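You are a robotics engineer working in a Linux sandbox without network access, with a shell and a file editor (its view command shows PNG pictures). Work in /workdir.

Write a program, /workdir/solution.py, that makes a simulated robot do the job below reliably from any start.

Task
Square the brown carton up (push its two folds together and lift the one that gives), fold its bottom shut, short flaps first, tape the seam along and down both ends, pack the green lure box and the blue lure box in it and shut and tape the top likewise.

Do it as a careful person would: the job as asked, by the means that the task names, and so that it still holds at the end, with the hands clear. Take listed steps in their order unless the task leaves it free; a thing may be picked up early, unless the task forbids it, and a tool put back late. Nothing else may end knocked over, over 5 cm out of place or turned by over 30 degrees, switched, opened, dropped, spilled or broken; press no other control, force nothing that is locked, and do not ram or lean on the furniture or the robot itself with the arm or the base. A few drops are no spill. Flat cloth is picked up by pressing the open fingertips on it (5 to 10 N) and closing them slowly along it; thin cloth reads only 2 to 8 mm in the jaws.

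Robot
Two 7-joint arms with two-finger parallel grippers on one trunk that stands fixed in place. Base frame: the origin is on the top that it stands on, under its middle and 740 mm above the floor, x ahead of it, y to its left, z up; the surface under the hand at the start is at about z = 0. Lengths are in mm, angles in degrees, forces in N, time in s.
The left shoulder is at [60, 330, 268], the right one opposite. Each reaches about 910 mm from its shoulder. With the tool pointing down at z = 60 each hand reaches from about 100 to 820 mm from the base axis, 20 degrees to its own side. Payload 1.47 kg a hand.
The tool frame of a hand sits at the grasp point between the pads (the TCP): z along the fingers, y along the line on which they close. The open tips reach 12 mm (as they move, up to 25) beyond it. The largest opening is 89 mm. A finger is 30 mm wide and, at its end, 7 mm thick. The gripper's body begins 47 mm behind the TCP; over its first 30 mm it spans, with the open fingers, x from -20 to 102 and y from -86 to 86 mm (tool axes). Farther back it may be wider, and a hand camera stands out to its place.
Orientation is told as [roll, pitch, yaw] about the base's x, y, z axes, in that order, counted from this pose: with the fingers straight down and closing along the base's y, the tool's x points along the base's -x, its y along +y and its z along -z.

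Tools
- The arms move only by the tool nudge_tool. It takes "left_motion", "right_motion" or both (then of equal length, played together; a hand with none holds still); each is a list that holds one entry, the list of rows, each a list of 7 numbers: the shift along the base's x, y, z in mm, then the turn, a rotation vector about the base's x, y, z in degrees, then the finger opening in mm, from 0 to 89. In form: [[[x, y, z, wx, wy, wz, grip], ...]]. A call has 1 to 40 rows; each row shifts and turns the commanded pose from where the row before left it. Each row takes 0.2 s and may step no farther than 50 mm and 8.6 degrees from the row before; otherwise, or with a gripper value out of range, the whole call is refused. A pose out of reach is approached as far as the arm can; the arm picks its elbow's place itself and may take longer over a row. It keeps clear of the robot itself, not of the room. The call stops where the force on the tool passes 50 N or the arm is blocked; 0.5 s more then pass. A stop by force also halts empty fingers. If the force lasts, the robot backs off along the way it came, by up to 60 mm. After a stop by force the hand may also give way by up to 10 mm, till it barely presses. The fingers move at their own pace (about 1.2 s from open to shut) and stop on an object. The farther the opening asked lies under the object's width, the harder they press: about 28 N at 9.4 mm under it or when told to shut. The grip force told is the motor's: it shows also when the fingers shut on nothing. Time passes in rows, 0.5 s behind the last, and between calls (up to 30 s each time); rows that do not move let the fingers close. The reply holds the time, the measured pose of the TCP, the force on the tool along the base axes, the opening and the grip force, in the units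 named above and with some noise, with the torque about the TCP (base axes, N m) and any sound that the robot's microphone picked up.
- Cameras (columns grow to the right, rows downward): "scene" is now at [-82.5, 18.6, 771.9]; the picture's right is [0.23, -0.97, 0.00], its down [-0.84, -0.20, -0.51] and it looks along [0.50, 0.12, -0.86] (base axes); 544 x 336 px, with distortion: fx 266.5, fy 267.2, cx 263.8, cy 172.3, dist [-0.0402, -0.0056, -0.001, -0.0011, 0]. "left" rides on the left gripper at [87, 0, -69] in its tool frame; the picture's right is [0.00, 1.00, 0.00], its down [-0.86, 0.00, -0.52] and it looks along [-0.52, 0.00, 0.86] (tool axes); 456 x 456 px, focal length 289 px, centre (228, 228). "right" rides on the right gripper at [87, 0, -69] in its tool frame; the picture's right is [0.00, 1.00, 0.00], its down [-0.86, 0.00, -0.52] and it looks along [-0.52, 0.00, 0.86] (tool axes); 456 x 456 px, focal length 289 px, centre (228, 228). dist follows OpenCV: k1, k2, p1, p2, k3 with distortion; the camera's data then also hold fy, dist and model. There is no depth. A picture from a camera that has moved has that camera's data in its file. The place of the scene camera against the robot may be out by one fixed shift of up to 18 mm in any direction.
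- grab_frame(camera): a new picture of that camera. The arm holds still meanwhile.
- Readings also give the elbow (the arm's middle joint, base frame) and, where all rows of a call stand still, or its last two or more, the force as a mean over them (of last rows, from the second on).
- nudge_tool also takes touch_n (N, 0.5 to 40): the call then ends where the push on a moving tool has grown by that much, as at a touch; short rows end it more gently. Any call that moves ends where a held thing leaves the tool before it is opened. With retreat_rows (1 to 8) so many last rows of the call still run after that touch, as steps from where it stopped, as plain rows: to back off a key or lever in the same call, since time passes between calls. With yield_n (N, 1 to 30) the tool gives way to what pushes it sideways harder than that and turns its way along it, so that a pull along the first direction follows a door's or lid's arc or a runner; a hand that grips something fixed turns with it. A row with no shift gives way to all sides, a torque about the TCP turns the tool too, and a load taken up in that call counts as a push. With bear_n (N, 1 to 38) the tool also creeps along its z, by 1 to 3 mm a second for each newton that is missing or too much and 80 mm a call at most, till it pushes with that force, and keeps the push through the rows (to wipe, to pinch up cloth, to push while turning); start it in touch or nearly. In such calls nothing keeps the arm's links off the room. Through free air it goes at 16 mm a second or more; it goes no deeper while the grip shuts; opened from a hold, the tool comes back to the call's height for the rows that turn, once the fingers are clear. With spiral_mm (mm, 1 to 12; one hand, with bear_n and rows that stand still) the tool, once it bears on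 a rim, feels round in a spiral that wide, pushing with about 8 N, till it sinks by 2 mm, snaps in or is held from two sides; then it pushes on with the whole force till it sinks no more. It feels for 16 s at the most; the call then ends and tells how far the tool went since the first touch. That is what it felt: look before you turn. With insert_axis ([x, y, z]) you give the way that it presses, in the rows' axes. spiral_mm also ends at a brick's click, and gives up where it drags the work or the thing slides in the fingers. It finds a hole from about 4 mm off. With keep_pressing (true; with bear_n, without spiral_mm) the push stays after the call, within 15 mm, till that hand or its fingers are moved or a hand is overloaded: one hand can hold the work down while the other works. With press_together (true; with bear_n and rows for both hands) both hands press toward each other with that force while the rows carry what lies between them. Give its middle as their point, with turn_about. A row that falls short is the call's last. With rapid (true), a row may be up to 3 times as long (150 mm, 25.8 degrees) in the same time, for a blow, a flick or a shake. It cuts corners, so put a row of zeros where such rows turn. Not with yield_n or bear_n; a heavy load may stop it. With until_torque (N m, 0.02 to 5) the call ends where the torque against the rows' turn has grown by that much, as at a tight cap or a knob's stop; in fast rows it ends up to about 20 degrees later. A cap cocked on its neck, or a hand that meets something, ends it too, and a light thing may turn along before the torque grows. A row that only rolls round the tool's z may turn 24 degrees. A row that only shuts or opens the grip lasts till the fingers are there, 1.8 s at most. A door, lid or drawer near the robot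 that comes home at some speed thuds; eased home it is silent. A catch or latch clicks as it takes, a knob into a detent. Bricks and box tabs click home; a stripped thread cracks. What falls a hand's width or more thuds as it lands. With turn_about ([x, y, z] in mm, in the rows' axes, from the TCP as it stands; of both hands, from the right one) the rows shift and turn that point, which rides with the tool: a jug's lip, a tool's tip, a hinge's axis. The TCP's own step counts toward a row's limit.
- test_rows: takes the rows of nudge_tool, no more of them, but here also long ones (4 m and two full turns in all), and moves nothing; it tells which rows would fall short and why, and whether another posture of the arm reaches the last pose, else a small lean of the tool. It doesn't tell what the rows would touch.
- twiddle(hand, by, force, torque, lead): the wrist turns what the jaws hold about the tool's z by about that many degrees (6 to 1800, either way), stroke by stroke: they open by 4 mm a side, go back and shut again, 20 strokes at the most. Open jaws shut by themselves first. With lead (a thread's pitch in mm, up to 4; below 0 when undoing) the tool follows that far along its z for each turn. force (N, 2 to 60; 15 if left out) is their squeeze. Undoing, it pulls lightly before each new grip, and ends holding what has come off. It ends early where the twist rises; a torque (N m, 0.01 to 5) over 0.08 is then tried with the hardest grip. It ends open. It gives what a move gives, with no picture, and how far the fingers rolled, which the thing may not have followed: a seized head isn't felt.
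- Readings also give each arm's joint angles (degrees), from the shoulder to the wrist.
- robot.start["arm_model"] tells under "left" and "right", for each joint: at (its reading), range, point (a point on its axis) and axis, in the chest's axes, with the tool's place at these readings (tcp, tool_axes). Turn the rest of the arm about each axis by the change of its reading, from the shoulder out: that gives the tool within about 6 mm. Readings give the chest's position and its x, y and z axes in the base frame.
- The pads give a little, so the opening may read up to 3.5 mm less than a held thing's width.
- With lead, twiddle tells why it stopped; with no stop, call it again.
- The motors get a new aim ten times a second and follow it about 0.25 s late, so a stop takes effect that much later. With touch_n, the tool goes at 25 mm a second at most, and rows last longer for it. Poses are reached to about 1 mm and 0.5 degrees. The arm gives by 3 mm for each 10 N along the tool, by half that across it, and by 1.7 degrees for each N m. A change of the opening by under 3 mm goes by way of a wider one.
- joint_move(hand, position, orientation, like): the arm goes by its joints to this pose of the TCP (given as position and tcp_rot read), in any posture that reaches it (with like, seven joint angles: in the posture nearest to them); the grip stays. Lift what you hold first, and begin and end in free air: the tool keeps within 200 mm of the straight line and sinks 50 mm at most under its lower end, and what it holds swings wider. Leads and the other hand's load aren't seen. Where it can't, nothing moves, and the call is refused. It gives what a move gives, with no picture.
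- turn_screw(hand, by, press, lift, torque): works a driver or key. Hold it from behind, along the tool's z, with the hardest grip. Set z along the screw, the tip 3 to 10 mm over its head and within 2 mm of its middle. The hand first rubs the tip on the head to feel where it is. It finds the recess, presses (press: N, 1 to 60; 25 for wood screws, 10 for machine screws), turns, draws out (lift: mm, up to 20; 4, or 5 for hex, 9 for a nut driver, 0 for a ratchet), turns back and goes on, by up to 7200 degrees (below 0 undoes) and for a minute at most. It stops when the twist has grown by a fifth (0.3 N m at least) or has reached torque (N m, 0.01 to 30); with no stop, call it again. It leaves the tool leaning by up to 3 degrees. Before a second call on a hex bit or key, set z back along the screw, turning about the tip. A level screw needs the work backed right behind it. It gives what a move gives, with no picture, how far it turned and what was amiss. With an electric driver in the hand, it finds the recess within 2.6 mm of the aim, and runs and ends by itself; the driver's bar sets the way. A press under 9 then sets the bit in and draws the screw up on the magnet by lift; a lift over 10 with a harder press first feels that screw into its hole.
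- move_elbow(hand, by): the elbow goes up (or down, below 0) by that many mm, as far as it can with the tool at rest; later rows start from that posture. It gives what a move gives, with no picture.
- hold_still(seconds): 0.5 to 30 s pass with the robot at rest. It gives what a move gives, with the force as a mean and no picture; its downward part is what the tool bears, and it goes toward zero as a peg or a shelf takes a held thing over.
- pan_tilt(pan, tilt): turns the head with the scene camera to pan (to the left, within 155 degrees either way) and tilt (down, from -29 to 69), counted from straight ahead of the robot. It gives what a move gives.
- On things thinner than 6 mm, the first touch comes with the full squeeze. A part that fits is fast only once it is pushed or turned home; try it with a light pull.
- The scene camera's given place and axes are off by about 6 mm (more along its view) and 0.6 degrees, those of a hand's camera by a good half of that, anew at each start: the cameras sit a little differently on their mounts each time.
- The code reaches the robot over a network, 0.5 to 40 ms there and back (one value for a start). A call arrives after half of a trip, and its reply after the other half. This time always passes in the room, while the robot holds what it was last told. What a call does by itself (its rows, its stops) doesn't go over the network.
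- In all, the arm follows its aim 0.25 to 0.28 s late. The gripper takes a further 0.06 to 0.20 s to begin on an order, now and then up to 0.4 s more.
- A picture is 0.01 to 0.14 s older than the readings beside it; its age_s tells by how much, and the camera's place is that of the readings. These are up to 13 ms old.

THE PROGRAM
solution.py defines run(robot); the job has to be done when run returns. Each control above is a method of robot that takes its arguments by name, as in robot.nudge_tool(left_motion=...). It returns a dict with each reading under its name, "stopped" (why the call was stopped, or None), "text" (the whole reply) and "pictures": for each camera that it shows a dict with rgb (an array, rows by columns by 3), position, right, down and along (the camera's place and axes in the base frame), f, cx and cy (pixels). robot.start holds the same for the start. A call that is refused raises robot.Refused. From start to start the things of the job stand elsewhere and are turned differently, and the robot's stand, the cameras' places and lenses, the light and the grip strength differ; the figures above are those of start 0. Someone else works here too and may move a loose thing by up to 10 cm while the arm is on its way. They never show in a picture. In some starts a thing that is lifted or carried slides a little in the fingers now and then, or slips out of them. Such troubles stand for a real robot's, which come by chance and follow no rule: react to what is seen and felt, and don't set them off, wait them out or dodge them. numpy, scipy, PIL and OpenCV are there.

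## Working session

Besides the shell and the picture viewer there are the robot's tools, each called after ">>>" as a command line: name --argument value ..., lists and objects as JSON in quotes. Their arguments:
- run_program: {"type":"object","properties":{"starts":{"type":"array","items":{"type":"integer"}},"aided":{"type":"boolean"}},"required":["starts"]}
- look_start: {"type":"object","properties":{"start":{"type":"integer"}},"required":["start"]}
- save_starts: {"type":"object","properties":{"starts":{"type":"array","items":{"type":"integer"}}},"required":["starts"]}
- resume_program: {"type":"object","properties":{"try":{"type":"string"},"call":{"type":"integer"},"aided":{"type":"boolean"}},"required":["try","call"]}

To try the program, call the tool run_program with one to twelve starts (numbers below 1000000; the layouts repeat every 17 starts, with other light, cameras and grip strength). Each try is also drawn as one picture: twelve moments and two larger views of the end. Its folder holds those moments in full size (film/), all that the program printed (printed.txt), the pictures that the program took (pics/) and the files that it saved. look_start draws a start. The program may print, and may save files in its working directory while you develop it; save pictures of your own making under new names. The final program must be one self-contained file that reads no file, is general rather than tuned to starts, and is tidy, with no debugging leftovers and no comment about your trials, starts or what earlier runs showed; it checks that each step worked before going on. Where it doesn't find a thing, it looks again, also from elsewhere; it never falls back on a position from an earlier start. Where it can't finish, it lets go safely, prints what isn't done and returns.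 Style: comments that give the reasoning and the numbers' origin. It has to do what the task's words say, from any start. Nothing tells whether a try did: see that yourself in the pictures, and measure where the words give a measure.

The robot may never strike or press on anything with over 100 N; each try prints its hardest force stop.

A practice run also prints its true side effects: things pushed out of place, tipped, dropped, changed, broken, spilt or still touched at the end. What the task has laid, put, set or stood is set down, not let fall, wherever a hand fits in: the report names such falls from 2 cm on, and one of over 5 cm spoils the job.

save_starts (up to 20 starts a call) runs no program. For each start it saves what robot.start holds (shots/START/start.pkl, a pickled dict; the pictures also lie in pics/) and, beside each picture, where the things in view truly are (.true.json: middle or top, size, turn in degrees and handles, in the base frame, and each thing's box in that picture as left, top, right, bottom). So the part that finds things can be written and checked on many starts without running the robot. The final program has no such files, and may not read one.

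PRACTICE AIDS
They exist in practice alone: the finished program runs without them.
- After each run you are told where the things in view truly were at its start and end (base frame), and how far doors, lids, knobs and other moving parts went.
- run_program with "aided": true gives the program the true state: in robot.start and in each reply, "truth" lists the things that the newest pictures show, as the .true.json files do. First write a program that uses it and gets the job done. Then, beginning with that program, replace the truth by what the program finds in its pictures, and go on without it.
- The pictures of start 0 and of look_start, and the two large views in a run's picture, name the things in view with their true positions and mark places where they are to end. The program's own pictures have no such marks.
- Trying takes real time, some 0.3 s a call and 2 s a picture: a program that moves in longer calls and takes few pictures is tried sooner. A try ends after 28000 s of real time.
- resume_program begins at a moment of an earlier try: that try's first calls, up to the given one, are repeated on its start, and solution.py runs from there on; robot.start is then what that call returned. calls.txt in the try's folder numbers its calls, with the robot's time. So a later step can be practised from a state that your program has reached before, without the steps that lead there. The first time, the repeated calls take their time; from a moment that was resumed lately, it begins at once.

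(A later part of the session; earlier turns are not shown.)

```bash
cd /workdir; sed -n 420,760p src/d_job.py
```

```text
        middle, aim = crease - across * (LONG + CARD) / 2 + Z * (SHORT + CARD) / 2, vec(250, WORK_PLACE[1], 0)
        turned = []
        for t in np.linspace(0, 1, 13):
            place = level(middle + (aim - middle) * t, np.interp(t, (0, .5, 1), (115, 200, 200)))
            turn = rot(Z, wrap(90 - yaw_of(across)) * t) @ rot(across, 90 * t)
            turned.append((place + turn @ (square_at - middle), turn @ square))
        # Hanging from one flap, the carton droops by 6 degrees.
        hanging = swung(turned[-1], turned[-1][0] - Z * 80, rot(X, -5.8))
        hanging = level(hanging[0], 2 * HALF_OPEN + 22), hanging[1]
        # It comes down behind the top flap's edge, more steeply so that its wrist keeps off the head's mast.
        before = pinch[0] - ahead * 33 + Z * 12, rot(pinch[1][:, 1], -12) @ pinch[1]
        above = shifted(before, across * 20 + Z * 75)
        rig.set_grip(left=65)
        rig.travel(LEFT, [above, before, pinch] + righted + turned + [hanging])
        rig.go(LEFT, before)
        rig.go(LEFT, pinch, step=15)
        rig.set_grip(left=0)
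        if not 2 < rig.width(LEFT) < 12:
            raise Trouble('the flap is not in the fingers')

        def set_down():
            if rig.holds(LEFT) and not rig.shift(LEFT, -Z * 220, step=4, touch_n=2):
                raise Trouble('the carton found no ground')

        rig.load[LEFT], self.put_back = np.array([[0, 0, 0, 20]]), set_down
        rig.go(LEFT, *righted, *turned, hanging)
        set_down()
        rig.load[LEFT], self.put_back = NO_LOAD, None
        rig.set_grip(left=50)
        rig.shift(LEFT, vec(20, 0, 100))
        rig.things['carton'] = Carton(aim, Y, HALF_OPEN).block()
        rig.rest(LEFT)
        if not self.eyes.stands():
            raise Trouble('the carton does not stand')

    def set_square(self):
        """The carton still stands as a rhomboid: shear it past square by its end flaps till it stays."""
        beyond = 40.        # creases that are held for 20 s spring back by about so much
        for _ in range(4):
            carton = self.eyes.standing(HALF_OPEN, OPEN, skews=SKEWS)
            if abs(carton.skew) < 3.5 and carton.in_place():
                return
            self.make_room()
            self.shear(carton, 0 if abs(carton.skew) < 3.5 else -np.sign(carton.skew) * beyond)
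            beyond += 2
        raise Trouble('the carton does not stay square')

    def shear(self, carton, skew):
        """Pinch both end flaps, shear the carton so far, and leave it square at the work place."""
        rig = self.rig

        def pinch(hand, middle, across, skew):
            along = rot(Z, 90 + skew) @ across
            return level(middle + along * SIDE[hand] * (LONG + CARD) / 2, 2 * HALF_OPEN - 13), upright(across)

        def way(hand, one, other):
            (a, b), (c, d), (e, f) = zip(one, other)
            return [pinch(hand, a + (b - a) * t, unit(c + (d - c) * t), e + (f - e) * t) for t in np.linspace(0, 1, 19)]

        found, beyond, square = (carton.middle, carton.across, carton.skew), (vec(230, WORK_PLACE[1], 0), X, skew), (WORK_PLACE, X, 0)
        rig.set_grip(left=70, right=70)
        for hand in HANDS:
            rig.travel(hand, [shifted(pinch(hand, *found), Z * 80)] + [pinch(hand, *state) for state in (found, beyond, square)], mind_other=False)
        rig.move({hand: [shifted(pinch(hand, *found), Z * 35)] for hand in HANDS})
        if rig.move({hand: [pinch(hand, *found)] for hand in HANDS}, step=5, touch_n=5):
            raise Trouble('the fingers landed on a flap')
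        rig.set_grip(left=0, right=0)
        if not all(2 < rig.width(hand) < 7 for hand in HANDS):
            raise Trouble('the flaps are not in the fingers')
        if skew:
            rig.move({hand: way(hand, found, beyond) for hand in HANDS})
            rig.wait(20)
        rig.move({hand: way(hand, beyond if skew else found, square) for hand in HANDS})
        rig.set_grip(left=50, right=50)
        rig.move({hand: [shifted(rig.pose[hand], Z * 80)] for hand in HANDS})
        rig.things['carton'] = Carton(WORK_PLACE, Y, HALF_OPEN).block()
        rig.rest(RIGHT, LEFT)

    # ----- the flaps -----

    def fold_pair(self, carton, outward, lean, opening, radius, angle, back):
        """Fold two facing flaps at once, so that the pushes cancel and the light carton stays put."""
        rig = self.rig

        def at(hand, angle):
            return carton.on_flap(outward[hand], upright(outward[hand], lean), angle, radius, opening)

        rig.set_grip(left=opening, right=opening)
        for hand in (RIGHT, LEFT):
            rig.travel(hand, [shifted(at(hand, 0), outward[hand] * 20 + Z * 70), at(hand, 0), at(hand, angle)])
        rig.move({hand: [shifted(at(hand, 0), outward[hand] * 15)]
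                  + [at(hand, a) for a in np.arange(0, angle + 1, 6)] for hand in HANDS})
        rig.wait(3)
        if min(np.linalg.norm(rig.force(hand)) for hand in HANDS) < 2:
            raise Trouble('a hand has missed its flap')
        rig.move({hand: [at(hand, a) for a in np.linspace(angle, back, 8)]
                  + [shifted(at(hand, back), outward[hand] * 30 + Z * 100)] for hand in HANDS})
        rig.rest(RIGHT, LEFT)

    def fold_bottom(self):
        """Creases give back 65 degrees, and the long flaps jam on short ones that stand up by over 5."""
        carton = self.carton(HALF_OPEN, OPEN, SHORT_IN, AJAR)
        if carton.flaps != AJAR:
            self.fold_pair(carton, {LEFT: carton.along, RIGHT: -carton.along}, 12, 0, 60, 150, 65)
            carton = self.carton(HALF_OPEN, OPEN, SHORT_IN)
            if carton.flaps != SHORT_IN:
                raise Trouble('the short flaps stay up')
        self.fold_pair(carton, {LEFT: -carton.ahead, RIGHT: carton.ahead}, 14, 60, 52, 78, 35)
        if self.carton(HALF_OPEN, SHORT_IN, AJAR).flaps != AJAR:
            raise Trouble('the long flaps stay up')

    def fold_top(self):
        """The goods leave no room to fold the short flaps past flat, so they spring up again unless
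        the left hand holds them down until the far long flap lies over them."""
        rig = self.rig
        carton = self.carton(HALF_SHUT, OPEN, AJAR)
        along, ahead = carton.along, carton.ahead

        def holder(angle):      # its left finger folds the left flap; at the end its right one is on the other
            radius = np.interp(angle, (45, 90), (64, 67.5))
            tips = carton.at(-20, (LONG + CARD) / 2 - radius * sin(angle) - 44.5 + 2 * cos(angle),
                             carton.waist + SHORT_CREASE + radius * cos(angle) + 2 * sin(angle))
            return on_tips(tips, upright(ahead, -20), 89)

        def short(angle):       # between the left hand and the far flap, whose edge its knuckles must miss
            return carton.on_flap(-along, upright(-along, 30), angle, np.interp(angle, (45, 90), (62, 56)), aside=16)

        def far(angle):
            return carton.on_flap(ahead, upright(ahead, 28), angle, 64, aside=-70)

        def near(angle):
            return carton.on_flap(-ahead, upright(-ahead, 14), angle, 52, 60, aside=-70)

        rig.set_grip(left=89, right=0)
        rig.travel(LEFT, [shifted(holder(0), along * 15 + Z * 80), holder(0), holder(97)])
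        rig.travel(RIGHT, [shifted(short(0), Z * 80 - along * 20), short(0), short(97)])
        rig.move({LEFT: [shifted(holder(0), along * 15)] + [holder(a) for a in np.linspace(0, 45, 9)],
                  RIGHT: [shifted(short(0), -along * 15)] + [short(a) for a in np.linspace(0, 45, 9)]})
        rig.go(RIGHT, *[short(a) for a in np.linspace(50, 93, 9)])
        rig.go(LEFT, *[holder(a) for a in np.linspace(50, 93, 9)])
        rig.go(RIGHT, shifted(short(93), Z * 25 - along * 10), shifted(short(93), Z * 140 - along * 70), step=25)
        rig.press(LEFT, -Z, HOLD_FORCE, 3, 30)
        rig.travel(RIGHT, [shifted(far(0), ahead * 20 + Z * 70), far(0), far(50)], mind_other=False)
        rig.go(RIGHT, shifted(far(0), ahead * 15))
        if rig.go(RIGHT, *[far(a) for a in np.linspace(0, 54, 14)], touch_n=15):      # a crease alone takes 8
            raise Trouble('the far flap jams on a short one')
        rig.go(LEFT, shifted(rig.pose[LEFT], Z * 20 - ahead * 7), shifted(rig.pose[LEFT], Z * 110 - ahead * 35 + along * 40), step=15)
        rig.go(RIGHT, *[far(a) for a in np.linspace(60, 88, 6)])
        rig.press(RIGHT, -Z, HOLD_FORCE, 3, 20)
        rig.set_grip(left=60)
        rig.travel(LEFT, [shifted(near(0), Z * 70 - ahead * 25), near(0), near(78)], mind_other=False)
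        rig.go(LEFT, shifted(near(0), -ahead * 20), *[near(a) for a in np.linspace(0, 78, 14)])
        rig.wait(3)
        if np.linalg.norm(rig.force(LEFT)) < 2:
            raise Trouble('a hand has missed its flap')
        rig.move({hand: [flap(a) for a in np.linspace(78, 35, 8)] + [shifted(flap(35), outward * 20 + Z * 100)]
                  for hand, flap, outward in ((LEFT, near, -ahead), (RIGHT, far, ahead))})
        rig.rest(RIGHT, LEFT)
        if self.carton(HALF_SHUT, OPEN, AJAR).flaps != AJAR:
            raise Trouble('the long flaps stay up')

    # ----- taping -----

    def reach_gun(self, way_for, opening):
        """Hover at the first of the poses that way_for gives for the gun's place, and look again from there."""
        rig = self.rig
        place = self.eyes.gun()
        rig.set_grip(right=opening)
        rig.travel(RIGHT, way_for(*place))
        seen = self.eyes.gun(search=False)
        if np.linalg.norm(seen[0] - place[0]) > 25 or seen[1] @ place[1] < cos(12):
            raise Trouble('the tape gun is not where it was')
        return seen

    def slide_gun(self, goal):
        """Draw the gun over the bench by its knob, which the fingers can pinch from any side."""
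        rig = self.rig

        def way_for(origin, forward, turn):
            stops = [(at + gun_axes(to) @ ROLL_AT, to) for at, to in ((origin, forward), goal)]
            if forward @ goal[1] < cos(45):
                stops[1:1] = (TURNING_PLACE, forward), (TURNING_PLACE, goal[1])
            way = [on_tips(knob + Z * ROLL_TOP, upright(rot(Z, turn) @ to), 40) for knob, to in stops]
            return [shifted(way[0], Z * 70), *way, shifted(way[-1], Z * 50)]

        place = self.eyes.gun()
        turn = max(range(-150, 181, 30), key=lambda turn: min(
            rig.margin(RIGHT, way_for(*place, turn), [rig.things['carton']]), 30) - abs(turn) / 30)
        _, start, *way, _ = way_for(*self.reach_gun(lambda *place: way_for(*place, turn), 50), turn)
        rig.go(RIGHT, shifted(start, Z * 14))
        if not rig.go(RIGHT, shifted(start, -Z * 8), step=2, touch_n=3):
            raise Trouble('the fingers did not meet the tape gun')
        rig.shift(RIGHT, Z * 1.5)       # the tips reach farther as they shut
        rig.set_grip(right=0)
        if abs(rig.width(RIGHT) - 2 * KNOB_RADIUS) > 5:
            raise Trouble('the knob of the tape gun is not in the fingers')
        rig.go(RIGHT, *[(level(tcp, rig.pose[RIGHT][0][2]), axes) for tcp, axes in way], step=10)
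        rig.set_grip(right=50)
        rig.shift(RIGHT, Z * 70)
        rig.rest(RIGHT)

    def fetch_gun(self, waist):
        """See that the gun lies on its plate, to the right of the work. One that has slipped out may lie anyhow."""
        tried = None
        for _ in range(10):
            try:
                origin, forward = self.eyes.gun(search=False)
                axes = gun_axes(forward)
            except Trouble:
                self.eyes.standing(waist, SHUT, AJAR)       # it may have knocked the carton aside
                views = self.eyes.all_round()
                origin, axes = self.eyes.fallen_gun(views)
            up, others = axes[2, 2], [block for name, block in self.rig.things.items() if name != 'gun']
            if up > cos(10) and origin[1] < -440 and axes[:, 0] @ GUN_STATION[1] > cos(45):
                return
            unmoved = tried is not None and steps_between(tried, (origin, axes), 15, 15) == 1
            tried = None if unmoved else (origin, axes)
            try:
                if up > cos(10) and not unmoved:
                    self.slide_gun(GUN_STATION)
                elif abs(up) < sin(15) and not unmoved:
                    self.tip_gun(origin, axes, others)
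                elif up < -cos(15) and not unmoved:
                    self.flip_gun(origin, axes, others, views)
                else:       # it leans on something, or lies where there is no room to work on it
                    self.drag_gun(origin, axes)
            except Trouble as trouble:
                print(f'Could not fetch the tape gun: {trouble}.')
                self.let_go()
        raise Trouble('the tape gun does not come to lie as it should')

    def drag_gun(self, origin, axes):
        """The fingertips straddle the roll, which is 29 thick from its middle plane."""
        top = origin + axes @ (ROLL_AT + Z * 29) + Z * (29 * abs(axes[2, 2]) + 34 * np.hypot(*axes[2, :2]))
        self.drag(top, TURNING_PLACE, level(axes[:, 0]), np.clip(wrap(yaw_of(GUN_STATION[1]) - yaw_of(axes[:, 0])), -40, 40), 16)

    def tip_gun(self, origin, axes, others):
        """Push the gun from its edge over onto its plate, 15 under the roll's top. Once they touch, the fingertips
        rise as that spot does when it tips, or their friction would hold it down and it would only slide."""
        rig = self.rig
        push, start = -unit(level(axes[:, 2])), level(origin + axes @ (ROLL_AT + Z * 82), 2 * ROLL_RADIUS - 15)
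        tools = [upright(rot(Z, turn) @ push, lean) for lean in (0, 25, -25) for turn in (180, 0, 90, -90)]
        ways = [[on_tips(start + by, tool) for by in (Z * 110, 0, push * 30, push * 65 + Z * 14, push * 95 + Z * 14)]
                for tool in tools if tool[:, 2] @ push > -.1]
        rig.set_grip(right=0)
        if any(rig.go(RIGHT, pose, step=5, touch_n=10) for pose in ways[rig.travel_best(RIGHT, ways, others)][1:]):
            raise Trouble('there is no room to tip the tape gun over')
        rig.shift(RIGHT, Z * 130)
        rig.rest(RIGHT)

    def flip_gun(self, origin, axes, others, views):
        """Pinch the handle's end and lift it: the gun swivels between the pads till it hangs nose down.
        From there it can be laid on either side."""
        rig = self.rig

        def way_for(origin, axes, sign, lean):
            forward, roll = unit(level(axes[:, 0])), origin + axes @ ROLL_AT
            tool = upright(forward * sign, lean)
            grasp = backed_off((origin + axes @ GUN_END, tool), 10)     # mid-pad
            grasp = shifted(grasp, Z * max(on_tips(Z * 2, tool, 22)[0][2] - grasp[0][2], 0))
            # It hangs 290 long, and from the left it must pass over the carton.
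            hanging = vec(min(roll[0], 370), roll[1], 340 if roll[1] < -170 else 490), upright(forward * sign)
            return [backed_off(grasp, 90), grasp, shifted(grasp, Z * 10), hanging]

        def room(grasp):
            balls = np.vstack([OPEN_JAWS, HAND_BALLS])
            roll = origin + axes @ (ROLL_AT + Z * 29), axes, vec(ROLL_RADIUS, ROLL_RADIUS, 29) + 8
            return min((block_distance(grasp[0] + balls[:, :3] @ grasp[1].T, block) - balls[:, 3]).min() for block in [roll, *ROOM, *others])

        pinches = [(sign, lean) for lean in (0, 15, -15, 30, -30, 45, -45) for sign in (1, -1)
                   if room(way_for(origin, axes, sign, lean)[1]) > LEAST_MARGIN]
        ways = [way_for(origin, axes, *pinch) for pinch in pinches]
        rig.set_grip(right=70)
        sign, lean = pinches[rig.travel_best(RIGHT, ways, others)]
        seen = self.eyes.fallen_gun(views + [self.eyes.picture(RIGHT, NOT_GUN)])
        if np.linalg.norm(seen[0] - origin) > 30 or np.linalg.norm(turn_between(axes, seen[1])) > 30:
            raise Trouble('the tape gun is not where it was')
        before, grasp, *lift = way_for(*seen, sign, lean)
        rig.go(RIGHT, before)
        if rig.go(RIGHT, grasp, step=5, touch_n=6):
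            raise Trouble('the fingers landed on something by the tape gun')
        rig.set_grip(right=0)
        if abs(rig.width(RIGHT) - HANDLE_SIZE[1]) > 4:
            raise Trouble('the tape gun is not in the fingers')
        del rig.things['gun']
        rig.load[RIGHT] = np.array([[0, 0, 70, 25], [0, 0, 165, 70], [0, 0, 245, 45]])
        self.put_back = lambda: rig.holds(RIGHT) and self.lay_gun(-sign)
        rig.go(RIGHT, *lift, step=15, settle=4)
        self.put_back()

    def lay_gun(self, sign):
        """Lower the hanging gun onto its nose at the station, and lay its handle back. sign tells whether
        the camera is then toward its nose."""
        rig = self.rig
        place, forward = GUN_STATION
        axes = gun_axes(forward)

        def at(t, lean):
            """The nose is drawn along a little, for it would jam if it were pushed."""
            pinch = place + axes @ (ROLLER_AT + rot(Y, (1 - t) * 80) @ (GUN_END - ROLLER_AT)) + Z * 35 * (1 - t) ** 2
            return backed_off((pinch, upright(forward * sign, -lean * sign)), 10)

        # The pads' friction holds it off plumb by up to 30 degrees; swinging the hand puts that on the right side.
        way = [shifted(at(0, -22), Z * 20 - forward * 50), shifted(at(0, 40), Z * 20)]
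        way += [at(t, 40 - 30 * t ** 2) for t in np.linspace(0, 1, 13)]
        rig.travel(RIGHT, way)
        rig.go(RIGHT, *way[1:], step=12)
        self.put_back, rig.load[RIGHT] = None, NO_LOAD
        rig.set_grip(right=60)
        rig.go(RIGHT, backed_off(rig.pose[RIGHT], 90), step=25)
        self.eyes.note_gun(place, axes)
        rig.rest(RIGHT)

    def take_gun(self):
        rig = self.rig

        def way_for(origin, forward):
            grasp = origin + gun_axes(forward) @ GUN_GRASP, upright(forward, -GUN_SLANT)
            return [shifted(backed_off(grasp, 45), Z * 45), backed_off(grasp, 45), grasp, shifted(grasp, GUN_LIFT)]

        origin, forward = self.eyes.gun()
        if rig.margin(RIGHT, way_for(origin, forward)) < 12 or origin[0] > 300:
            self.slide_gun(GUN_STATION)
        place = self.reach_gun(way_for, 60)
        _, before, grasp, lifted = way_for(*place)
        rig.go(RIGHT, before)
        if rig.go(RIGHT, grasp, step=5, touch_n=6):
            raise Trouble('the fingers landed on the tape gun')
        rig.set_grip(right=0)
        if abs(rig.width(RIGHT) - HANDLE_SIZE[1]) > 4:
            raise Trouble('the tape gun is not in the fingers')
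        self.hold_gun(*self.eyes.held_gun(on_bench=True))
        del rig.things['gun']
        self.put_back = lambda: rig.holds(RIGHT) and self.return_gun(*place)
        rig.go(RIGHT, lifted, step=25, settle=4)

    def hold_gun(self, slant, grasp):
        origin, axes = self.gun_in_hand = gun_in_hand(slant, grasp)
        self.rig.load[RIGHT] = np.array([[*(origin + axes @ vec(*at)), radius] for *at, radius in GUN_BALLS])

    def check_gun(self):
```

```bash
cd /workdir; sed -n 760,1030p src/d_job.py; cat src/e_run.py; grep -n "FREE_BENCH\|BEYOND_BENCH" src/*.py
```

```text
    def check_gun(self):
        """The gun may have turned or slid in the fingers, and tape only takes if the roller lies flat."""
        slant, grasp = self.eyes.held_gun()
        self.hold_gun(slant, grasp)
        if abs(slant - GUN_SLANT) > 8 or np.linalg.norm(grasp - GUN_GRASP) > 12:
            raise Trouble('the tape gun has slid in the fingers')

    def return_gun(self, place, forward):
        rig = self.rig
        try:
            self.hold_gun(*self.eyes.held_gun())
        except Trouble:     # it has slid so far that it dangles from the handle's end
            return self.lay_gun(1)
        origin, axes = self.gun_in_hand
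        tool = gun_axes(forward) @ axes.T
        end = place - tool @ origin, tool
        rig.travel(RIGHT, [shifted(end, GUN_LIFT), shifted(end, Z * 20), end, backed_off(end, 45)])
        rig.go(RIGHT, shifted(end, Z * 20), step=30)
        if not rig.shift(RIGHT, -Z * 45, step=3, touch_n=5):
            raise Trouble('the tape gun found no ground')
        self.put_back, rig.load[RIGHT] = None, NO_LOAD
        rig.set_grip(right=55)
        rig.go(RIGHT, backed_off(rig.pose[RIGHT], 40), shifted(backed_off(rig.pose[RIGHT], 45), Z * 50), step=25)
        self.eyes.note_gun(place, gun_axes(forward))
        rig.rest(RIGHT)

    def tidy_gun(self):
        self.fetch_gun(HALF_SHUT)
        for _ in range(3):
            origin, forward = self.eyes.gun()
            if np.linalg.norm(origin - self.gun_home[0]) < 25 and forward @ self.gun_home[1] > cos(15):
                return
            self.slide_gun(self.gun_home)
        raise Trouble('the tape gun is not back in its place')

    def gun_at(self, carton, along, height, rise):
        """The right hand's pose for the roller's middle over the seam's line and above the top. The gun
        moves to the right, and its handle has risen so far from that way."""
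        forward, axle = carton.along * cos(rise) - Z * sin(rise), np.cross(carton.along, Z)
        origin, axes = self.gun_in_hand
        tool = np.column_stack([forward, np.cross(axle, forward), axle]) @ axes.T
        return carton.at(0, along, carton.top + height) - tool @ (origin + axes @ ROLLER_AT), tool

    def roll(self, by, count, push, stiffness, free):
        """Roll along in some stretches, and set the roller's push anew after each."""
        rig, force = self.rig, TOP_FORCE if push[2] else END_FORCE
        try:
            rig.press(RIGHT, push, force, stiffness, 35, free)
            for _ in range(3):      # tape rips off the roll as soon as it has taken
                if 'rip' not in rig.sounds:
                    rig.shift(RIGHT, push, settle=3)
            for _ in range(count):
                rig.shift(RIGHT, by / count, step=6, settle=3)
                rig.press(RIGHT, push, force, stiffness, 12, free)
        except Trouble:
            if rig.holds(RIGHT):        # part the tape while the carton is still held
                rig.go(RIGHT, shifted(rig.pose[RIGHT], -push * 30), shifted(rig.pose[RIGHT], Z * 110 - level(push) * 80), step=20)
            raise

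    def bring_gun(self, carton):
        """To the start of the tack, in a posture from which the whole strip can be laid as well."""
        stations = [(-70, 90, 45), (-10, 12, 45), (-190, 80, 45), *TO_LEFT_END, (ROLLER_OUT, 15, 80), (-END, 12, 45),
                    (-ROLLER_OUT, -RIGHT_TAIL, 40), (-ROLLER_OUT - 110, 110, 40)]
        self.rig.travel(RIGHT, [self.gun_at(carton, *station) for station in stations], mind_other=False)

    def tack(self, carton):
        """The left hand shuts the long flaps, and a short piece of tape takes over from it."""
        rig = self.rig

        def shutting(angle):
            """A fingertip on each long flap, 50 from its crease."""
            opening = min(SHORT - 100 * sin(angle), 89)
            return on_tips(carton.at(0, 80, carton.top + 50 * cos(angle)), upright(carton.along, 14), opening), opening

        rig.set_grip(left=89)
        rig.travel(LEFT, [shifted(shutting(0)[0], Z * 60), shutting(90)[0]])
        for angle in (30, 45, 57, 70, 85):
            pose, opening = shutting(angle)
            rig.go(LEFT, pose, grip=opening, step=8)
        rig.hold_down(LEFT, 30)
        if abs(rig.measured(LEFT)[0][2] - shutting(90)[0][0][2]) > 7:
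            raise Trouble('the long flaps do not lie flat')
        self.bring_gun(carton)
        self.check_gun()
        rig.go(RIGHT, self.gun_at(carton, -10, 22, 45), step=25)
        rig.sounds.clear()
        self.roll(-carton.along * 90, 2, -Z, 1.8, self.tare(RIGHT))
        rig.go(RIGHT, self.gun_at(carton, -110, 30, 45), self.gun_at(carton, -190, 80, 45), step=20)
        rig.shift(LEFT, Z * 60, step=20)
        if rig.sounds.count('rip') < 2:       # the roll gives one for about each 25 mm
            raise Trouble('the tape did not take')
        carton.flaps = SHUT
        rig.things['carton'] = carton.block()

    def strip(self, carton):
        """One strip up the left end, along the seam and down the right end."""
        rig = self.rig
        way, out = -carton.along, ROLLER_OUT

        def through(*stations, step):
            rig.go(RIGHT, *[self.gun_at(carton, *station) for station in stations], step=step)

        # The left hand bears on the near flap's crease, where the gun passes it.
        hold = on_tips(carton.at(-66, 20, carton.top), upright(-carton.ahead, 28), 89)
        rig.set_grip(left=89)
        rig.travel(LEFT, [shifted(hold, Z * 60), hold])
        rig.go(LEFT, shifted(hold, Z * 3), step=15)
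        rig.hold_down(LEFT, 30)
        self.check_gun()
        through(*TO_LEFT_END, step=30)
        free = self.tare(RIGHT)
        rig.sounds.clear()
        self.roll(Z * (LEFT_TAIL - 12), 3, way, 1.2, free)
        # Round each corner the roller is lifted off, for it would jam on the step between wall and flaps.
        through((out + 4, -12, 92), (out + 4, 18, 80), (END - 17, 18, 55), step=12)
        began, heard = rig.sounds[-1:] == ['rip'], len(rig.sounds)
        self.roll(way * (2 * END - 30), 5, -Z, 1.9, free)
        through((13 - END, 18, 50), (-out - 4, 18, 40), (-out - 4, -13, 40), step=12)
        whole = began and 'snap' not in rig.sounds[heard:]
        rig.sounds.clear()
        self.roll(-Z * (RIGHT_TAIL - 13), 2, -way, 1.7, free)
        self.strip_laid = whole and rig.sounds[:1] == ['rip']
        # Drawn off the wall, the tape parts on the blade.
        through((-out - 30, -RIGHT_TAIL, 40), (-out - 80, 70 - RIGHT_TAIL, 40), (-out - 110, 110, 40), step=20)
        rig.go(LEFT, shifted(hold, Z * 30), shifted(hold, Z * 80), step=20)
        rig.rest(LEFT)
        if not self.strip_laid:
            raise Trouble('the tape did not run from end to end')

    def tape(self, waist):
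        self.fetch_gun(waist)
        if not self.strip_laid:
            tacked = self.eyes.taped(self.carton(waist, AJAR)).sum() >= 5
            self.take_gun()
            carton = self.eyes.standing(waist, SHUT if tacked else AJAR)
            if tacked:
                self.bring_gun(carton)
            else:
                self.tack(carton)
            self.strip(carton)
            self.put_back()
        whole = self.eyes.taped(self.eyes.standing(waist, SHUT)).all()
        self.strip_laid = False
        if not whole:
            raise Trouble('the seam is not taped all along')

    # ----- turning over and packing -----

    def carton(self, waist, *stages):
        """The standing carton. If it has been pushed from the work place, it is taken back there first."""
        carton = self.eyes.standing(waist, *stages)
        if not carton.in_place():
            self.make_room()
            self.carry_carton(carton)
            carton = self.eyes.standing(waist, *stages)
        return carton

    def carry_carton(self, carton, roll=0):
        """Squeeze the end walls between the fingertips and take the carton to the work place. On the
        way it may roll toward the robot, by 180 degrees or by the last 90 of them."""
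        rig = self.rig
        squeeze = {LEFT: 0., RIGHT: 0.}
        # Its middle goes just high enough for its corners and the hands to clear the bench.
        heights = {0: carton.waist + vec(0, 10, 10, 10, 10), 90: (carton.waist, 100, 110, 90, HALF_SHUT + 10),
                   180: (HALF_OPEN, 155, 155, 125, HALF_SHUT + 10)}[roll]

        def at(hand, t, gap=0.):
            # The wrists stay above and ahead of the fingertips all the way, so the hands tilt over
            # from one edge of their tips to the other.
            yaw, rolled = rot(Z, wrap(90 - yaw_of(carton.along)) * t), 180 - roll * (1 - t) if roll else 0
            inward, up = -SIDE[hand] * (yaw @ carton.along), yaw @ rot(carton.along, 20 - rolled) @ Z
            tilt = np.interp(rolled, (0, 76, 180), (45, 0, -38)) if roll else 70
            axes, edge = attitude(inward * cos(tilt) - up * sin(tilt), -up), 15 * np.sign(tilt)
            middle = level(carton.middle + (WORK_PLACE - carton.middle) * t, np.interp(t, (0, .15, .5, .8, 1), heights))
            if roll == 180:     # farther out, or the wrists would come too near the shoulders
                middle += X * 50 * sin(rolled)
            if roll == 90:      # the hands begin level, and hold it above its middle to keep off the bench
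                middle += yaw @ rot(carton.along, -90 * t) @ Z * 25
            touch = middle - inward * (END + gap - squeeze[hand]) + up * edge
            return touch - axes @ vec(-edge, 0, tip_length(60)), axes

        def keep_squeeze(t, most):
            for _ in range(10):
                missing = 14 - sum(SIDE[hand] * rig.force(hand)[1] for hand in HANDS) / 2
                if abs(missing) < 2.5:
                    return
                for hand in HANDS:
                    squeeze[hand] += np.clip(missing / 5, -2, 2)
                if squeeze[LEFT] > most:
                    break
                rig.move({hand: [at(hand, t)] for hand in HANDS}, settle=2)
            raise Trouble('the hands have no hold on the carton')

        def set_down():
            free = sum(rig.force(hand)[2] for hand in HANDS)
            room = min((middles[:, 2] - radii).min() for middles, radii in map(rig.balls, HANDS))
            for _ in range(int(room / 2)):
                rig.move({hand: [shifted(rig.pose[hand], -Z * 2)] for hand in HANDS}, settle=3)
                if sum(rig.force(hand)[2] for hand in HANDS) > free + 3:
                    break
            self.put_back = None
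            rig.move({hand: [shifted(rig.pose[hand], Y * SIDE[hand] * 25), shifted(rig.pose[hand], vec(0, SIDE[hand] * 45, 130))]
                      for hand in HANDS}, step=20)

        rig.set_grip(left=60, right=60)
        for hand in HANDS:
            rig.travel(hand, [shifted(at(hand, 0, 40), Z * 80)] + [at(hand, t) for t in np.linspace(0, 1, 13)])
        rig.move({hand: [at(hand, 0, 25), at(hand, 0, 4)] for hand in HANDS}, step=20)
        rig.move({hand: [at(hand, 0)] for hand in HANDS}, step=2, settle=2)
        self.put_back = set_down
        keep_squeeze(0, 15)
        most = squeeze[LEFT] + 7        # if it takes more, the fingertips have slid off the walls
        for leg in np.linspace(0, 1, 31)[1:].reshape(6, 5):
            rig.move({hand: [at(hand, t) for t in leg] for hand in HANDS}, step=15, settle=2)
            keep_squeeze(leg[-1], most)
        set_down()
        rig.things['carton'] = Carton(WORK_PLACE, Y, HALF_SHUT if roll else carton.waist).block()
        rig.rest(RIGHT, LEFT)

    def turn_over(self):
        """If it slides in the hands on the way, it is set down on a long wall and rolled on from there."""
        for _ in range(4):
            self.make_room()
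            carton = self.eyes.standing(HALF_OPEN, SHUT)      # its outline is much the same whichever side is up
            if self.eyes.taped(carton).mean() > .5:
                roll = 180
            elif self.eyes.wall_up(carton):
                roll, carton = 90, Carton(carton.at((HALF_SHUT - HALF_OPEN) / 2, 0, 0), carton.along, SHORT / 2 + CARD)
            else:
                return
            self.carry_carton(carton, roll if carton.in_place() else 0)
        raise Trouble('the carton has not turned over')

    def pack(self, name):
        """The knuckles are as wide as the carton, and would lift it on their way out. So the hand goes
        in turned by 30 degrees, which leaves 4 mm on each side, and one box lies on the other."""
        rig = self.rig
        for _ in range(4):
            carton = self.carton(HALF_SHUT, OPEN)
            middle, along = carton.at(0, 0, 2 * CARD + LURE_BOX[2] * (LURES.index(name) + .5)), rot(Z, 30) @ carton.along
            if name in self.over_carton and self.eyes.holds_lure(carton, name):
                break
            self.see_lures()
            plan = self.plan_lure(name, [(middle - carton.along * 6 * sign, along * sign) for sign in (1, -1)], 190, (0,))
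            if plan[0] < 5:
                self.set_aside(name)
                continue
            self.over_carton.add(name)
            hand = self.carry_lure(name, plan, 190, 56)
            seen = self.eyes.lure_below(hand, lure_block(middle, along), (36, 24))
            rig.rest(hand)
            if seen:
                break
        else:
            raise Trouble(f'the {name} lure box is not in the carton')
        rig.things[name] = lure_block(middle, along)
        self.loose.remove(name)

    def steps(self):
        return [('look over the bench', self.survey), ('slide the carton into place and set the head camera', self.aim_camera),
                ('square the carton up', self.square_up), ('stand it bottom up', self.stand_up),
                ('set it square', self.set_square), ('fold the bottom', self.fold_bottom),
                ('tape the bottom', lambda: self.tape(HALF_OPEN)),
                ('turn the carton over', self.turn_over), ('pack the green lure box', lambda: self.pack('green')),
                ('pack the blue lure box', lambda: self.pack('blue')), ('fold the top', self.fold_top),
                ('tape the top', lambda: self.tape(HALF_SHUT)), ('put the tape gun back', self.tidy_gun)]


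def run(robot):
    """Do the steps in their order. Each looks first, so one that went wrong is simply tried again."""
    job = Job(robot)
    steps = job.steps()
    for index, (name, step) in enumerate(steps):
        for _ in range(ATTEMPTS):
            try:
                step()
                break
            except (Trouble, robot.Refused, ValueError, cv2.error) as trouble:      # a strange picture may break a fit
                print(f'Could not {name}: {trouble}.')
                job.recover()
        else:
            print('Not done:', '; '.join(name for name, _ in steps[index:]))
            return
    print('The carton is packed and taped.')
src/c_eyes.py:6:FREE_BENCH = (-45, -680), (495, 395)      # within these corners only the job's things and two socks lie
src/c_eyes.py:95:        return ((places > FREE_BENCH[0]) & (places < FREE_BENCH[1])).all(axis=-1)
src/d_job.py:15:BEYOND_BENCH = block_between((-900, FREE_BENCH[1][1], 0), (900, 900, 200))
src/d_job.py:99:        rig.things['unseen'] = block_between((*FREE_BENCH[0], 0), (*FREE_BENCH[1], 60))      # they may lie anywhere
src/d_job.py:214:            gap_between(lure_block(middle + side * 41, axes[:, 0]), block) for block in [BEYOND_BENCH, *self.neighbours(name)]))
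src/d_job.py:265:                  and gap_between(place, BEYOND_BENCH) > 10
```

```bash
cd /workdir; cat src/b_arm.py | sed -n 130,330p; sed -n 1,110p src/a_geom.py
```

```text
        # joint_move refuses ways that stray 200 mm from the straight line or sink by 50 mm.
        tcp = self.forward(way)[0].reshape(len(ends), -1, 3)
        first, last = self.forward(start[None])[0][0], tcp[:, -1:]
        line = last - first
        along = np.clip(((tcp - first) * line).sum(axis=2) / ((line ** 2).sum(axis=2) + 1e-6), 0, 1)
        stray = np.linalg.norm(tcp - first - along[..., None] * line, axis=2)
        sink = np.minimum(first[2], last[..., 2]) - tcp[..., 2]
        return np.min([gap + grace, 195 - stray, 3 * (48 - sink)], axis=0).min(axis=1)


def rows_through(poses, opening):
    return [[*map(float, b[0] - a[0]), *map(float, turn_between(a[1], b[1])), float(opening)]
            for a, b in zip(poses, poses[1:])]


class Rig:
    """The robot's controls, with the commanded poses kept and the replies checked."""

    def __init__(self, robot):
        self.robot, self.last = robot, dict(robot.start)
        chest = vec(*self.last['chest position'])
        self.arm = {hand: Arm(self.last['arm_model'][hand], chest, SIDE[hand]) for hand in HANDS}
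        self.pose = {hand: self.measured(hand) for hand in HANDS}
        self.opening = {hand: min(self.width(hand), 89.) for hand in HANDS}
        self.load = {hand: NO_LOAD for hand in HANDS}               # balls round what a hand holds
        self.things = {}                                            # blocks round what lies about
        self.sounds = []
        self.chance = np.random.RandomState(1)                      # for the search of free ways

    def measured(self, hand):
        turn = Rotation.from_euler('xyz', self.last[hand + '_tcp_rot'], degrees=True)
        return vec(*self.last[hand + '_position']), turn.as_matrix() @ TOOL_DOWN

    def force(self, hand):
        return vec(*self.last[hand + '_wrist_force'])

    def width(self, hand):
        return self.last[hand + '_width']

    def holds(self, hand):
        return self.opening[hand] == 0 and self.width(hand) > 1.5 and self.last[hand + '_grip_force'] > 5

    def posture(self, hand):
        return vec(*self.last[hand + '_joint angles'])

    def balls(self, hand):
        middles, radii = self.arm[hand].balls(self.posture(hand)[None], np.vstack([FINGER_BALLS, self.load[hand]]))
        return middles[0], radii

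    def call(self, control, **arguments):
        reply = getattr(self.robot, control)(**arguments)
        self.last.update(reply)
        for heard in re.findall(r'^heard: (.*)$', reply['text'], re.M):
            self.sounds += heard.split(', ')
        return reply

    def wait(self, seconds):
        self.call('hold_still', seconds=seconds)

    def move(self, paths, step=40., grip=None, settle=0, **options):
        """Run hands through equally long lists of poses. Tells whether a touch ended the move.

        grip gives new openings; settle adds rows at rest, over which the force is averaged."""
        self.opening.update(grip or {})
        ways = {hand: [self.pose[hand]] for hand in paths}
        for ends in zip(*paths.values()):
            count = max(steps_between(way[-1], end, step, 8.) for way, end in zip(ways.values(), ends))
            for way, end in zip(ways.values(), ends):
                way += blend(way[-1], end, count)
        ways = {hand: way[1:] + way[-1:] * settle for hand, way in ways.items()}
        while any(ways.values()):
            motions = {hand + '_motion': [rows_through([self.pose[hand]] + way[:40], self.opening[hand])]
                       for hand, way in ways.items()}
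            reply = self.call('nudge_tool', **motions, **options)
            stop, short = reply['stopped'], 'out of reach' in reply['text']
            if not stop and not short:
                self.pose.update({hand: way[:40][-1] for hand, way in ways.items()})
                ways = {hand: way[40:] for hand, way in ways.items()}
                continue
            self.pose.update({hand: self.measured(hand) for hand in (HANDS if stop else paths)})
            if stop and 'as was asked' in stop:
                return True
            slipped = re.search(r'row (\d+) \((left|right) hand\): the held thing left', stop or '')
            if slipped and not len(self.load[slipped[2]]):
                # A flap that slid out from between empty fingers is no loss: go on from that row.
                rest = {hand: way[min(int(slipped[1]), len(way) - 1):] for hand, way in ways.items()}
                return self.move(rest, step, **options)
            raise Trouble(stop or 'a pose is out of reach')
        self.check_loads()
        return False

    def check_loads(self):
        for hand in HANDS:
            if len(self.load[hand]) and not self.holds(hand):
                raise Trouble(f'what the {hand} hand held has slipped out')

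    def go(self, hand, *poses, grip=None, **options):
        return self.move({hand: list(poses)}, grip=None if grip is None else {hand: grip}, **options)

    def shift(self, hand, by, **options):
        return self.go(hand, shifted(self.pose[hand], by), **options)

    def set_grip(self, **openings):
        self.move({hand: [self.pose[hand]] for hand in openings}, grip=openings)

    def press(self, hand, direction, force, stiffness, most, free=np.zeros(3)):
        """Advance by small steps till the hand pushes with a force; free is what it reads in the air.

        Unlike a stop by touch, this leaves the other hand's push as it is. Tells the way gone."""
        gone = 0.
        for _ in range(20):
            missing = force + (self.force(hand) - free) @ direction
            if abs(missing) < 1 + .1 * force:
                return gone
            step = float(np.clip(missing / stiffness, -6, 6))
            gone += step
            if abs(gone) > most:
                break
            self.shift(hand, direction * step, step=3, settle=3)
        raise Trouble(f'the {hand} hand finds nothing firm to press on')

    def hold_down(self, hand, most):
        """Bear on the carton. The arm yields sideways as it does, at 2 N a mm; that push is taken out
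        again, for it would use up the carton's friction on the bench."""
        self.press(hand, -Z, HOLD_FORCE, 3, most)
        self.shift(hand, level(self.force(hand)) / 2, settle=2)

    def margin(self, hand, poses, blocks=()):
        """The best margin with which a hand could run through these poses."""
        return self.arm[hand].postures_for(poses, self.posture(hand), self.balls(OTHER[hand]), blocks)[1].max(initial=-999)

    def reaches(self, hand, poses):
        """The robot's own word on whether a hand can run through these poses from where it is."""
        rows = rows_through([self.pose[hand], *poses], self.opening[hand])
        return 'every row is in reach' in self.robot.test_rows(**{hand + '_motion': [rows]})['text']

    def travel(self, hand, poses, mind_other=True):
        """Go through free air to the first pose, in a posture that suits the others as well."""
        other = self.balls(OTHER[hand]) if mind_other else None
        ends, margins = self.arm[hand].postures_for(poses, self.posture(hand), other)
        if margins.max(initial=-999) < LEAST_MARGIN:
            raise Trouble(f'the {hand} hand cannot reach {np.round(poses[0][0])}')
        good = margins >= min(margins.max() - 8, 30)
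        self.assume(hand, ends[good], margins[good])

    def travel_best(self, hand, ways, blocks):
        """Travel to the start of the way that leaves most room, the earlier the better. Tells which that is."""
        margins = [min(self.margin(hand, way, blocks), 20) for way in ways]
        if max(margins, default=-999) < LEAST_MARGIN:
            raise Trouble(f'the {hand} hand has no room')
        self.travel(hand, ways[np.argmax(margins)])
        return np.argmax(margins)

    def rest(self, *hands):
        for hand in hands:
            if np.abs(self.posture(hand) - REST[hand]).max() > 6:
                self.assume(hand, REST[hand][None])

    def assume(self, hand, ends, margins=0):
        """Move by the joints, clear of everything, into the best of some postures."""
        arm, other = self.arm[hand], self.balls(OTHER[hand])
        blocks, extra = ROOM + list(self.things.values()), np.vstack([FINGER_BALLS, self.load[hand]])
        for failures in range(10):      # after each, the search spreads wider
            start = self.posture(hand)
            rooms = arm.route_margin(start, ends, blocks, other, extra)
            pick = (3 * np.minimum(rooms, 25) + .5 * np.minimum(margins, 50) - .06 * np.abs(ends - start).sum(axis=1)
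                    + self.chance.uniform(0, 40 * failures, len(ends))).argmax()
            end, room = ends[pick], -999 if failures % 2 else rooms[pick]
            route = [end]
            if room < 12:
                # Go round by way of a posture between the two with the hand raised or drawn in.
                between = start + (end - start) * (.5 + self.chance.uniform(-.05, .05, (150, 1)) * failures)
                vias = between + self.chance.uniform(-1, 1, (150, 7)) * vec(35, 30, 30, 30, 30, 30, 40) * (1 + failures / 8)
                vias = np.clip(vias, arm.low + 10, arm.high - 10)
                rooms = np.min([arm.clearance(vias, blocks, other, extra)] + [
                    arm.route_margin(posture, vias, blocks, other, extra) for posture in (start, end)], axis=0)
                pick = (np.minimum(rooms, 30) - .02 * np.abs(vias - between).sum(axis=1)).argmax()
                if rooms[pick] > room:
                    room, route = rooms[pick], [vias[pick], end]
            if room >= LEAST_MARGIN and all(self.joint_move(hand, posture) for posture in route):
                return
        raise Trouble(f'the {hand} hand has no free way')

    def joint_move(self, hand, posture):
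        """Tells whether the robot's own guard let the arm go."""
        tcp, tool = [part[0] for part in self.arm[hand].forward(posture[None])[:2]]
        angles = Rotation.from_matrix(tool @ TOOL_DOWN.T).as_euler('xyz', degrees=True)
        try:
            reply = self.call('joint_move', hand=hand, position=tcp.tolist(), orientation=angles.tolist(), like=posture.tolist())
        except self.robot.Refused:
            return False
        self.pose.update({each: self.measured(each) for each in (HANDS if reply['stopped'] else [hand])})
        if reply['stopped']:
            raise Trouble(reply['stopped'])
        self.check_loads()
        return True
"""Square up a flat carton, tape its bottom, pack two lure boxes and tape its top.

Lengths are in mm, angles in degrees and forces in N, all in the robot's base frame.
A pose is a pair (TCP, matrix whose columns are the tool's axes).
"""
import contextlib
import itertools
import re

import cv2
import numpy as np
from scipy.spatial.transform import Rotation

X, Y, Z = np.eye(3)
LEFT, RIGHT = HANDS = ('left', 'right')
SIDE = {LEFT: 1, RIGHT: -1}
OTHER = {LEFT: RIGHT, RIGHT: LEFT}
TOOL_DOWN = np.diag([-1., 1., -1.])       # the attitude that roll, pitch and yaw count from

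# The carton, as measured with the hand cameras.
LONG, SHORT, CARD = 220., 150., 4.        # inside lengths of its walls; thickness of the card
FLAP = 76.                                # from a flap's crease to its edge
LONG_CREASE, SHORT_CREASE = 43.3, 39.3    # the flaps' creases, from the middle of the walls
HALF_OPEN = LONG_CREASE + FLAP            # height of that middle when it stands on open flaps
HALF_SHUT = LONG_CREASE + CARD / 2        # and when it stands on shut ones
END = LONG / 2 + CARD                     # from the middle to the outside of an end wall
FLAT = LONG + SHORT                       # from fold to fold while it is flat
# How far the upper flaps (the short ones, the far one, the near one) are folded in at each stage.
OPEN, SHORT_IN, AJAR, SHUT = (0, 0, 0), (80, 0, 0), (87, 45, 45), (90, 90, 90)
LURE_BOX = np.array([165., 50., 32.])
LURE_ON_SIDE = LURE_BOX[[0, 2, 1]]
LURES = ('green', 'blue')

# The tape gun lies on its side. Its axes: a from handle to roller, c up, b = c x a; the origin is
# on the bench under the middle of its outline.
ROLL_AT, ROLL_RADIUS, HUB_RADIUS, ROLL_TOP = np.array([37., 10., 0.]), 56., 38., 54.
KNOB_RADIUS = 14.                         # it stands 4 mm proud of the hub, over the centre of mass
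ROLLER_AT, ROLLER_RADIUS = np.array([141., -50., 29.]), 12.5
HANDLE_AT, HANDLE_SIZE = np.array([-88., -17., 29.]), np.array([126., 22., 30.])
TAPE_RUN = np.array([[84., 40., 0.], [132., -42., 0.]])       # from the roll to the roller
GUN_PLATE = np.array([[-38., -30., 0.], [-38., 24., 0.], [70., 24., 0.], [150., -42., 0.], [143., -60., 0.]])
GUN_BALLS = [(141, -50, 29, 28), (100, -30, 29, 35), (34, 10, 29, 62), (-70, -17, 29, 20),
             (-110, -17, 29, 20), (-145, -17, 29, 20)]     # middles and radii that cover it
GUN_GRASP = np.array([-51., -17., 31.5])  # as near to the roll as the fingers fit
# The fingers slant along the handle, so that the wrist is above the gun while taping. At 47 degrees
# the handle's end meets the palm, which keeps the gun's weight from turning it any farther.
GUN_SLANT = 45.5
GUN_END = np.array([-130., -17., 29.])    # pinched here, the handle's end swings past the palm
# How it can come to rest, as (slope, roll): on its plate, upside down, on roll and roller, on roll and
# handle; and roughly so on its back, or leaning on something.
RESTING = [(0, 0), (-4, 180), (48, -90), (-21, -90)]
LEANING = [(0, 90), (35, -45), (35, -135), (15, 0), (15, 180)]

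# Places chosen so that both arms reach all that they must with room to spare.
SQUARING_FOLD = np.array([320., 105., 0.])    # the flat carton's left fold
DRAG_AT = 130.                                # from there to the fingers that slide it
WORK_PLACE = np.array([300., -35., 0.])       # the standing carton, its long side along y


class Trouble(Exception):
    """A step did not do what it should."""


def vec(*values):
    return np.array(values, float)


def unit(v):
    return np.asarray(v, float) / np.linalg.norm(v)


def cos(angle):
    return np.cos(np.radians(angle))


def sin(angle):
    return np.sin(np.radians(angle))


def wrap(angle, period=360):
    return (angle + period / 2) % period - period / 2


def heading(yaw):
    return vec(cos(yaw), sin(yaw), 0)


def yaw_of(v):
    return np.degrees(np.arctan2(v[1], v[0]))


def level(point, z=0.):
    return vec(point[0], point[1], z)


def rot(axis, angle):
    return cv2.Rodrigues(unit(axis) * np.radians(angle))[0]


def turn_between(start, end):
    return Rotation.from_matrix(end @ start.T).as_rotvec(degrees=True)


def attitude(along, camera):
    """Tool axes with the fingers along one direction and the camera toward another."""
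    z = unit(along)
    x = unit(camera - z * (camera @ z))
    return np.column_stack([x, np.cross(z, x), z])
```

```bash
cd /workdir; for s in 227 230 232; do echo == $s; ls runs/114_start$s; cat runs/114_start$s/printed.txt; wc -l runs/114_start$s/calls.txt; grep -n -i "stop\|force" runs/114_start$s/calls.txt | head; done; sed -n 1,10p runs/114_start227/calls.txt
```

```text
== 227
calls.txt
film
film.png
pics
printed.txt
solution.py
Could not tape the bottom: stopped in row 7 (right hand): the force on the tool passed its limit at 50 N (the readings are from after the stop); the commanded pose is now the measured one.
Could not fetch the tape gun: there is no room to tip the tape gun over.
The carton is packed and taped.
546 runs/114_start227/calls.txt
== 230
calls.txt
film
film.png
pics
printed.txt
solution.py
Could not slide the carton into place and set the head camera: the green lure box is not held by its middle.
Could not tape the bottom: stopped in row 8 (right hand): the held thing left the tool; the commanded pose is now the measured one.
Could not tape the top: stopped in row 6 (right hand): the force on the tool passed its limit at 51 N (the readings are from after the stop); the commanded pose is now the measured one.
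The carton is packed and taped.
487 runs/114_start230/calls.txt
== 232
calls.txt
film
film.png
pics
printed.txt
solution.py
Could not pack the green lure box: the fingers landed on something beside the green lure box.
Could not pack the blue lure box: stopped in row 7 (left hand): the held thing left the tool; the commanded pose is now the measured one.
Could not pack the blue lure box: the blue lure box had to be laid flat first.
Could not pack the blue lure box: the blue is not to be seen as it should be.
Could not pack the blue lure box: the blue is not to be seen as it should be.
Could not pack the blue lure box: the blue is not to be seen as it should be.
Could not pack the blue lure box: the blue is not to be seen as it should be.
Could not pack the blue lure box: the blue is not to be seen as it should be.
Not done: pack the blue lure box; fold the top; tape the top; put the tape gun back
466 runs/114_start232/calls.txt
1 1.3 s pan_tilt
2 4.9 s joint_move
3 8.2 s joint_move
4 8.3 s grab_frame
5 8.4 s grab_frame
6 8.6 s grab_frame
7 8.7 s grab_frame
8 12.5 s joint_move
9 12.5 s grab_frame
10 16.1 s joint_move
```

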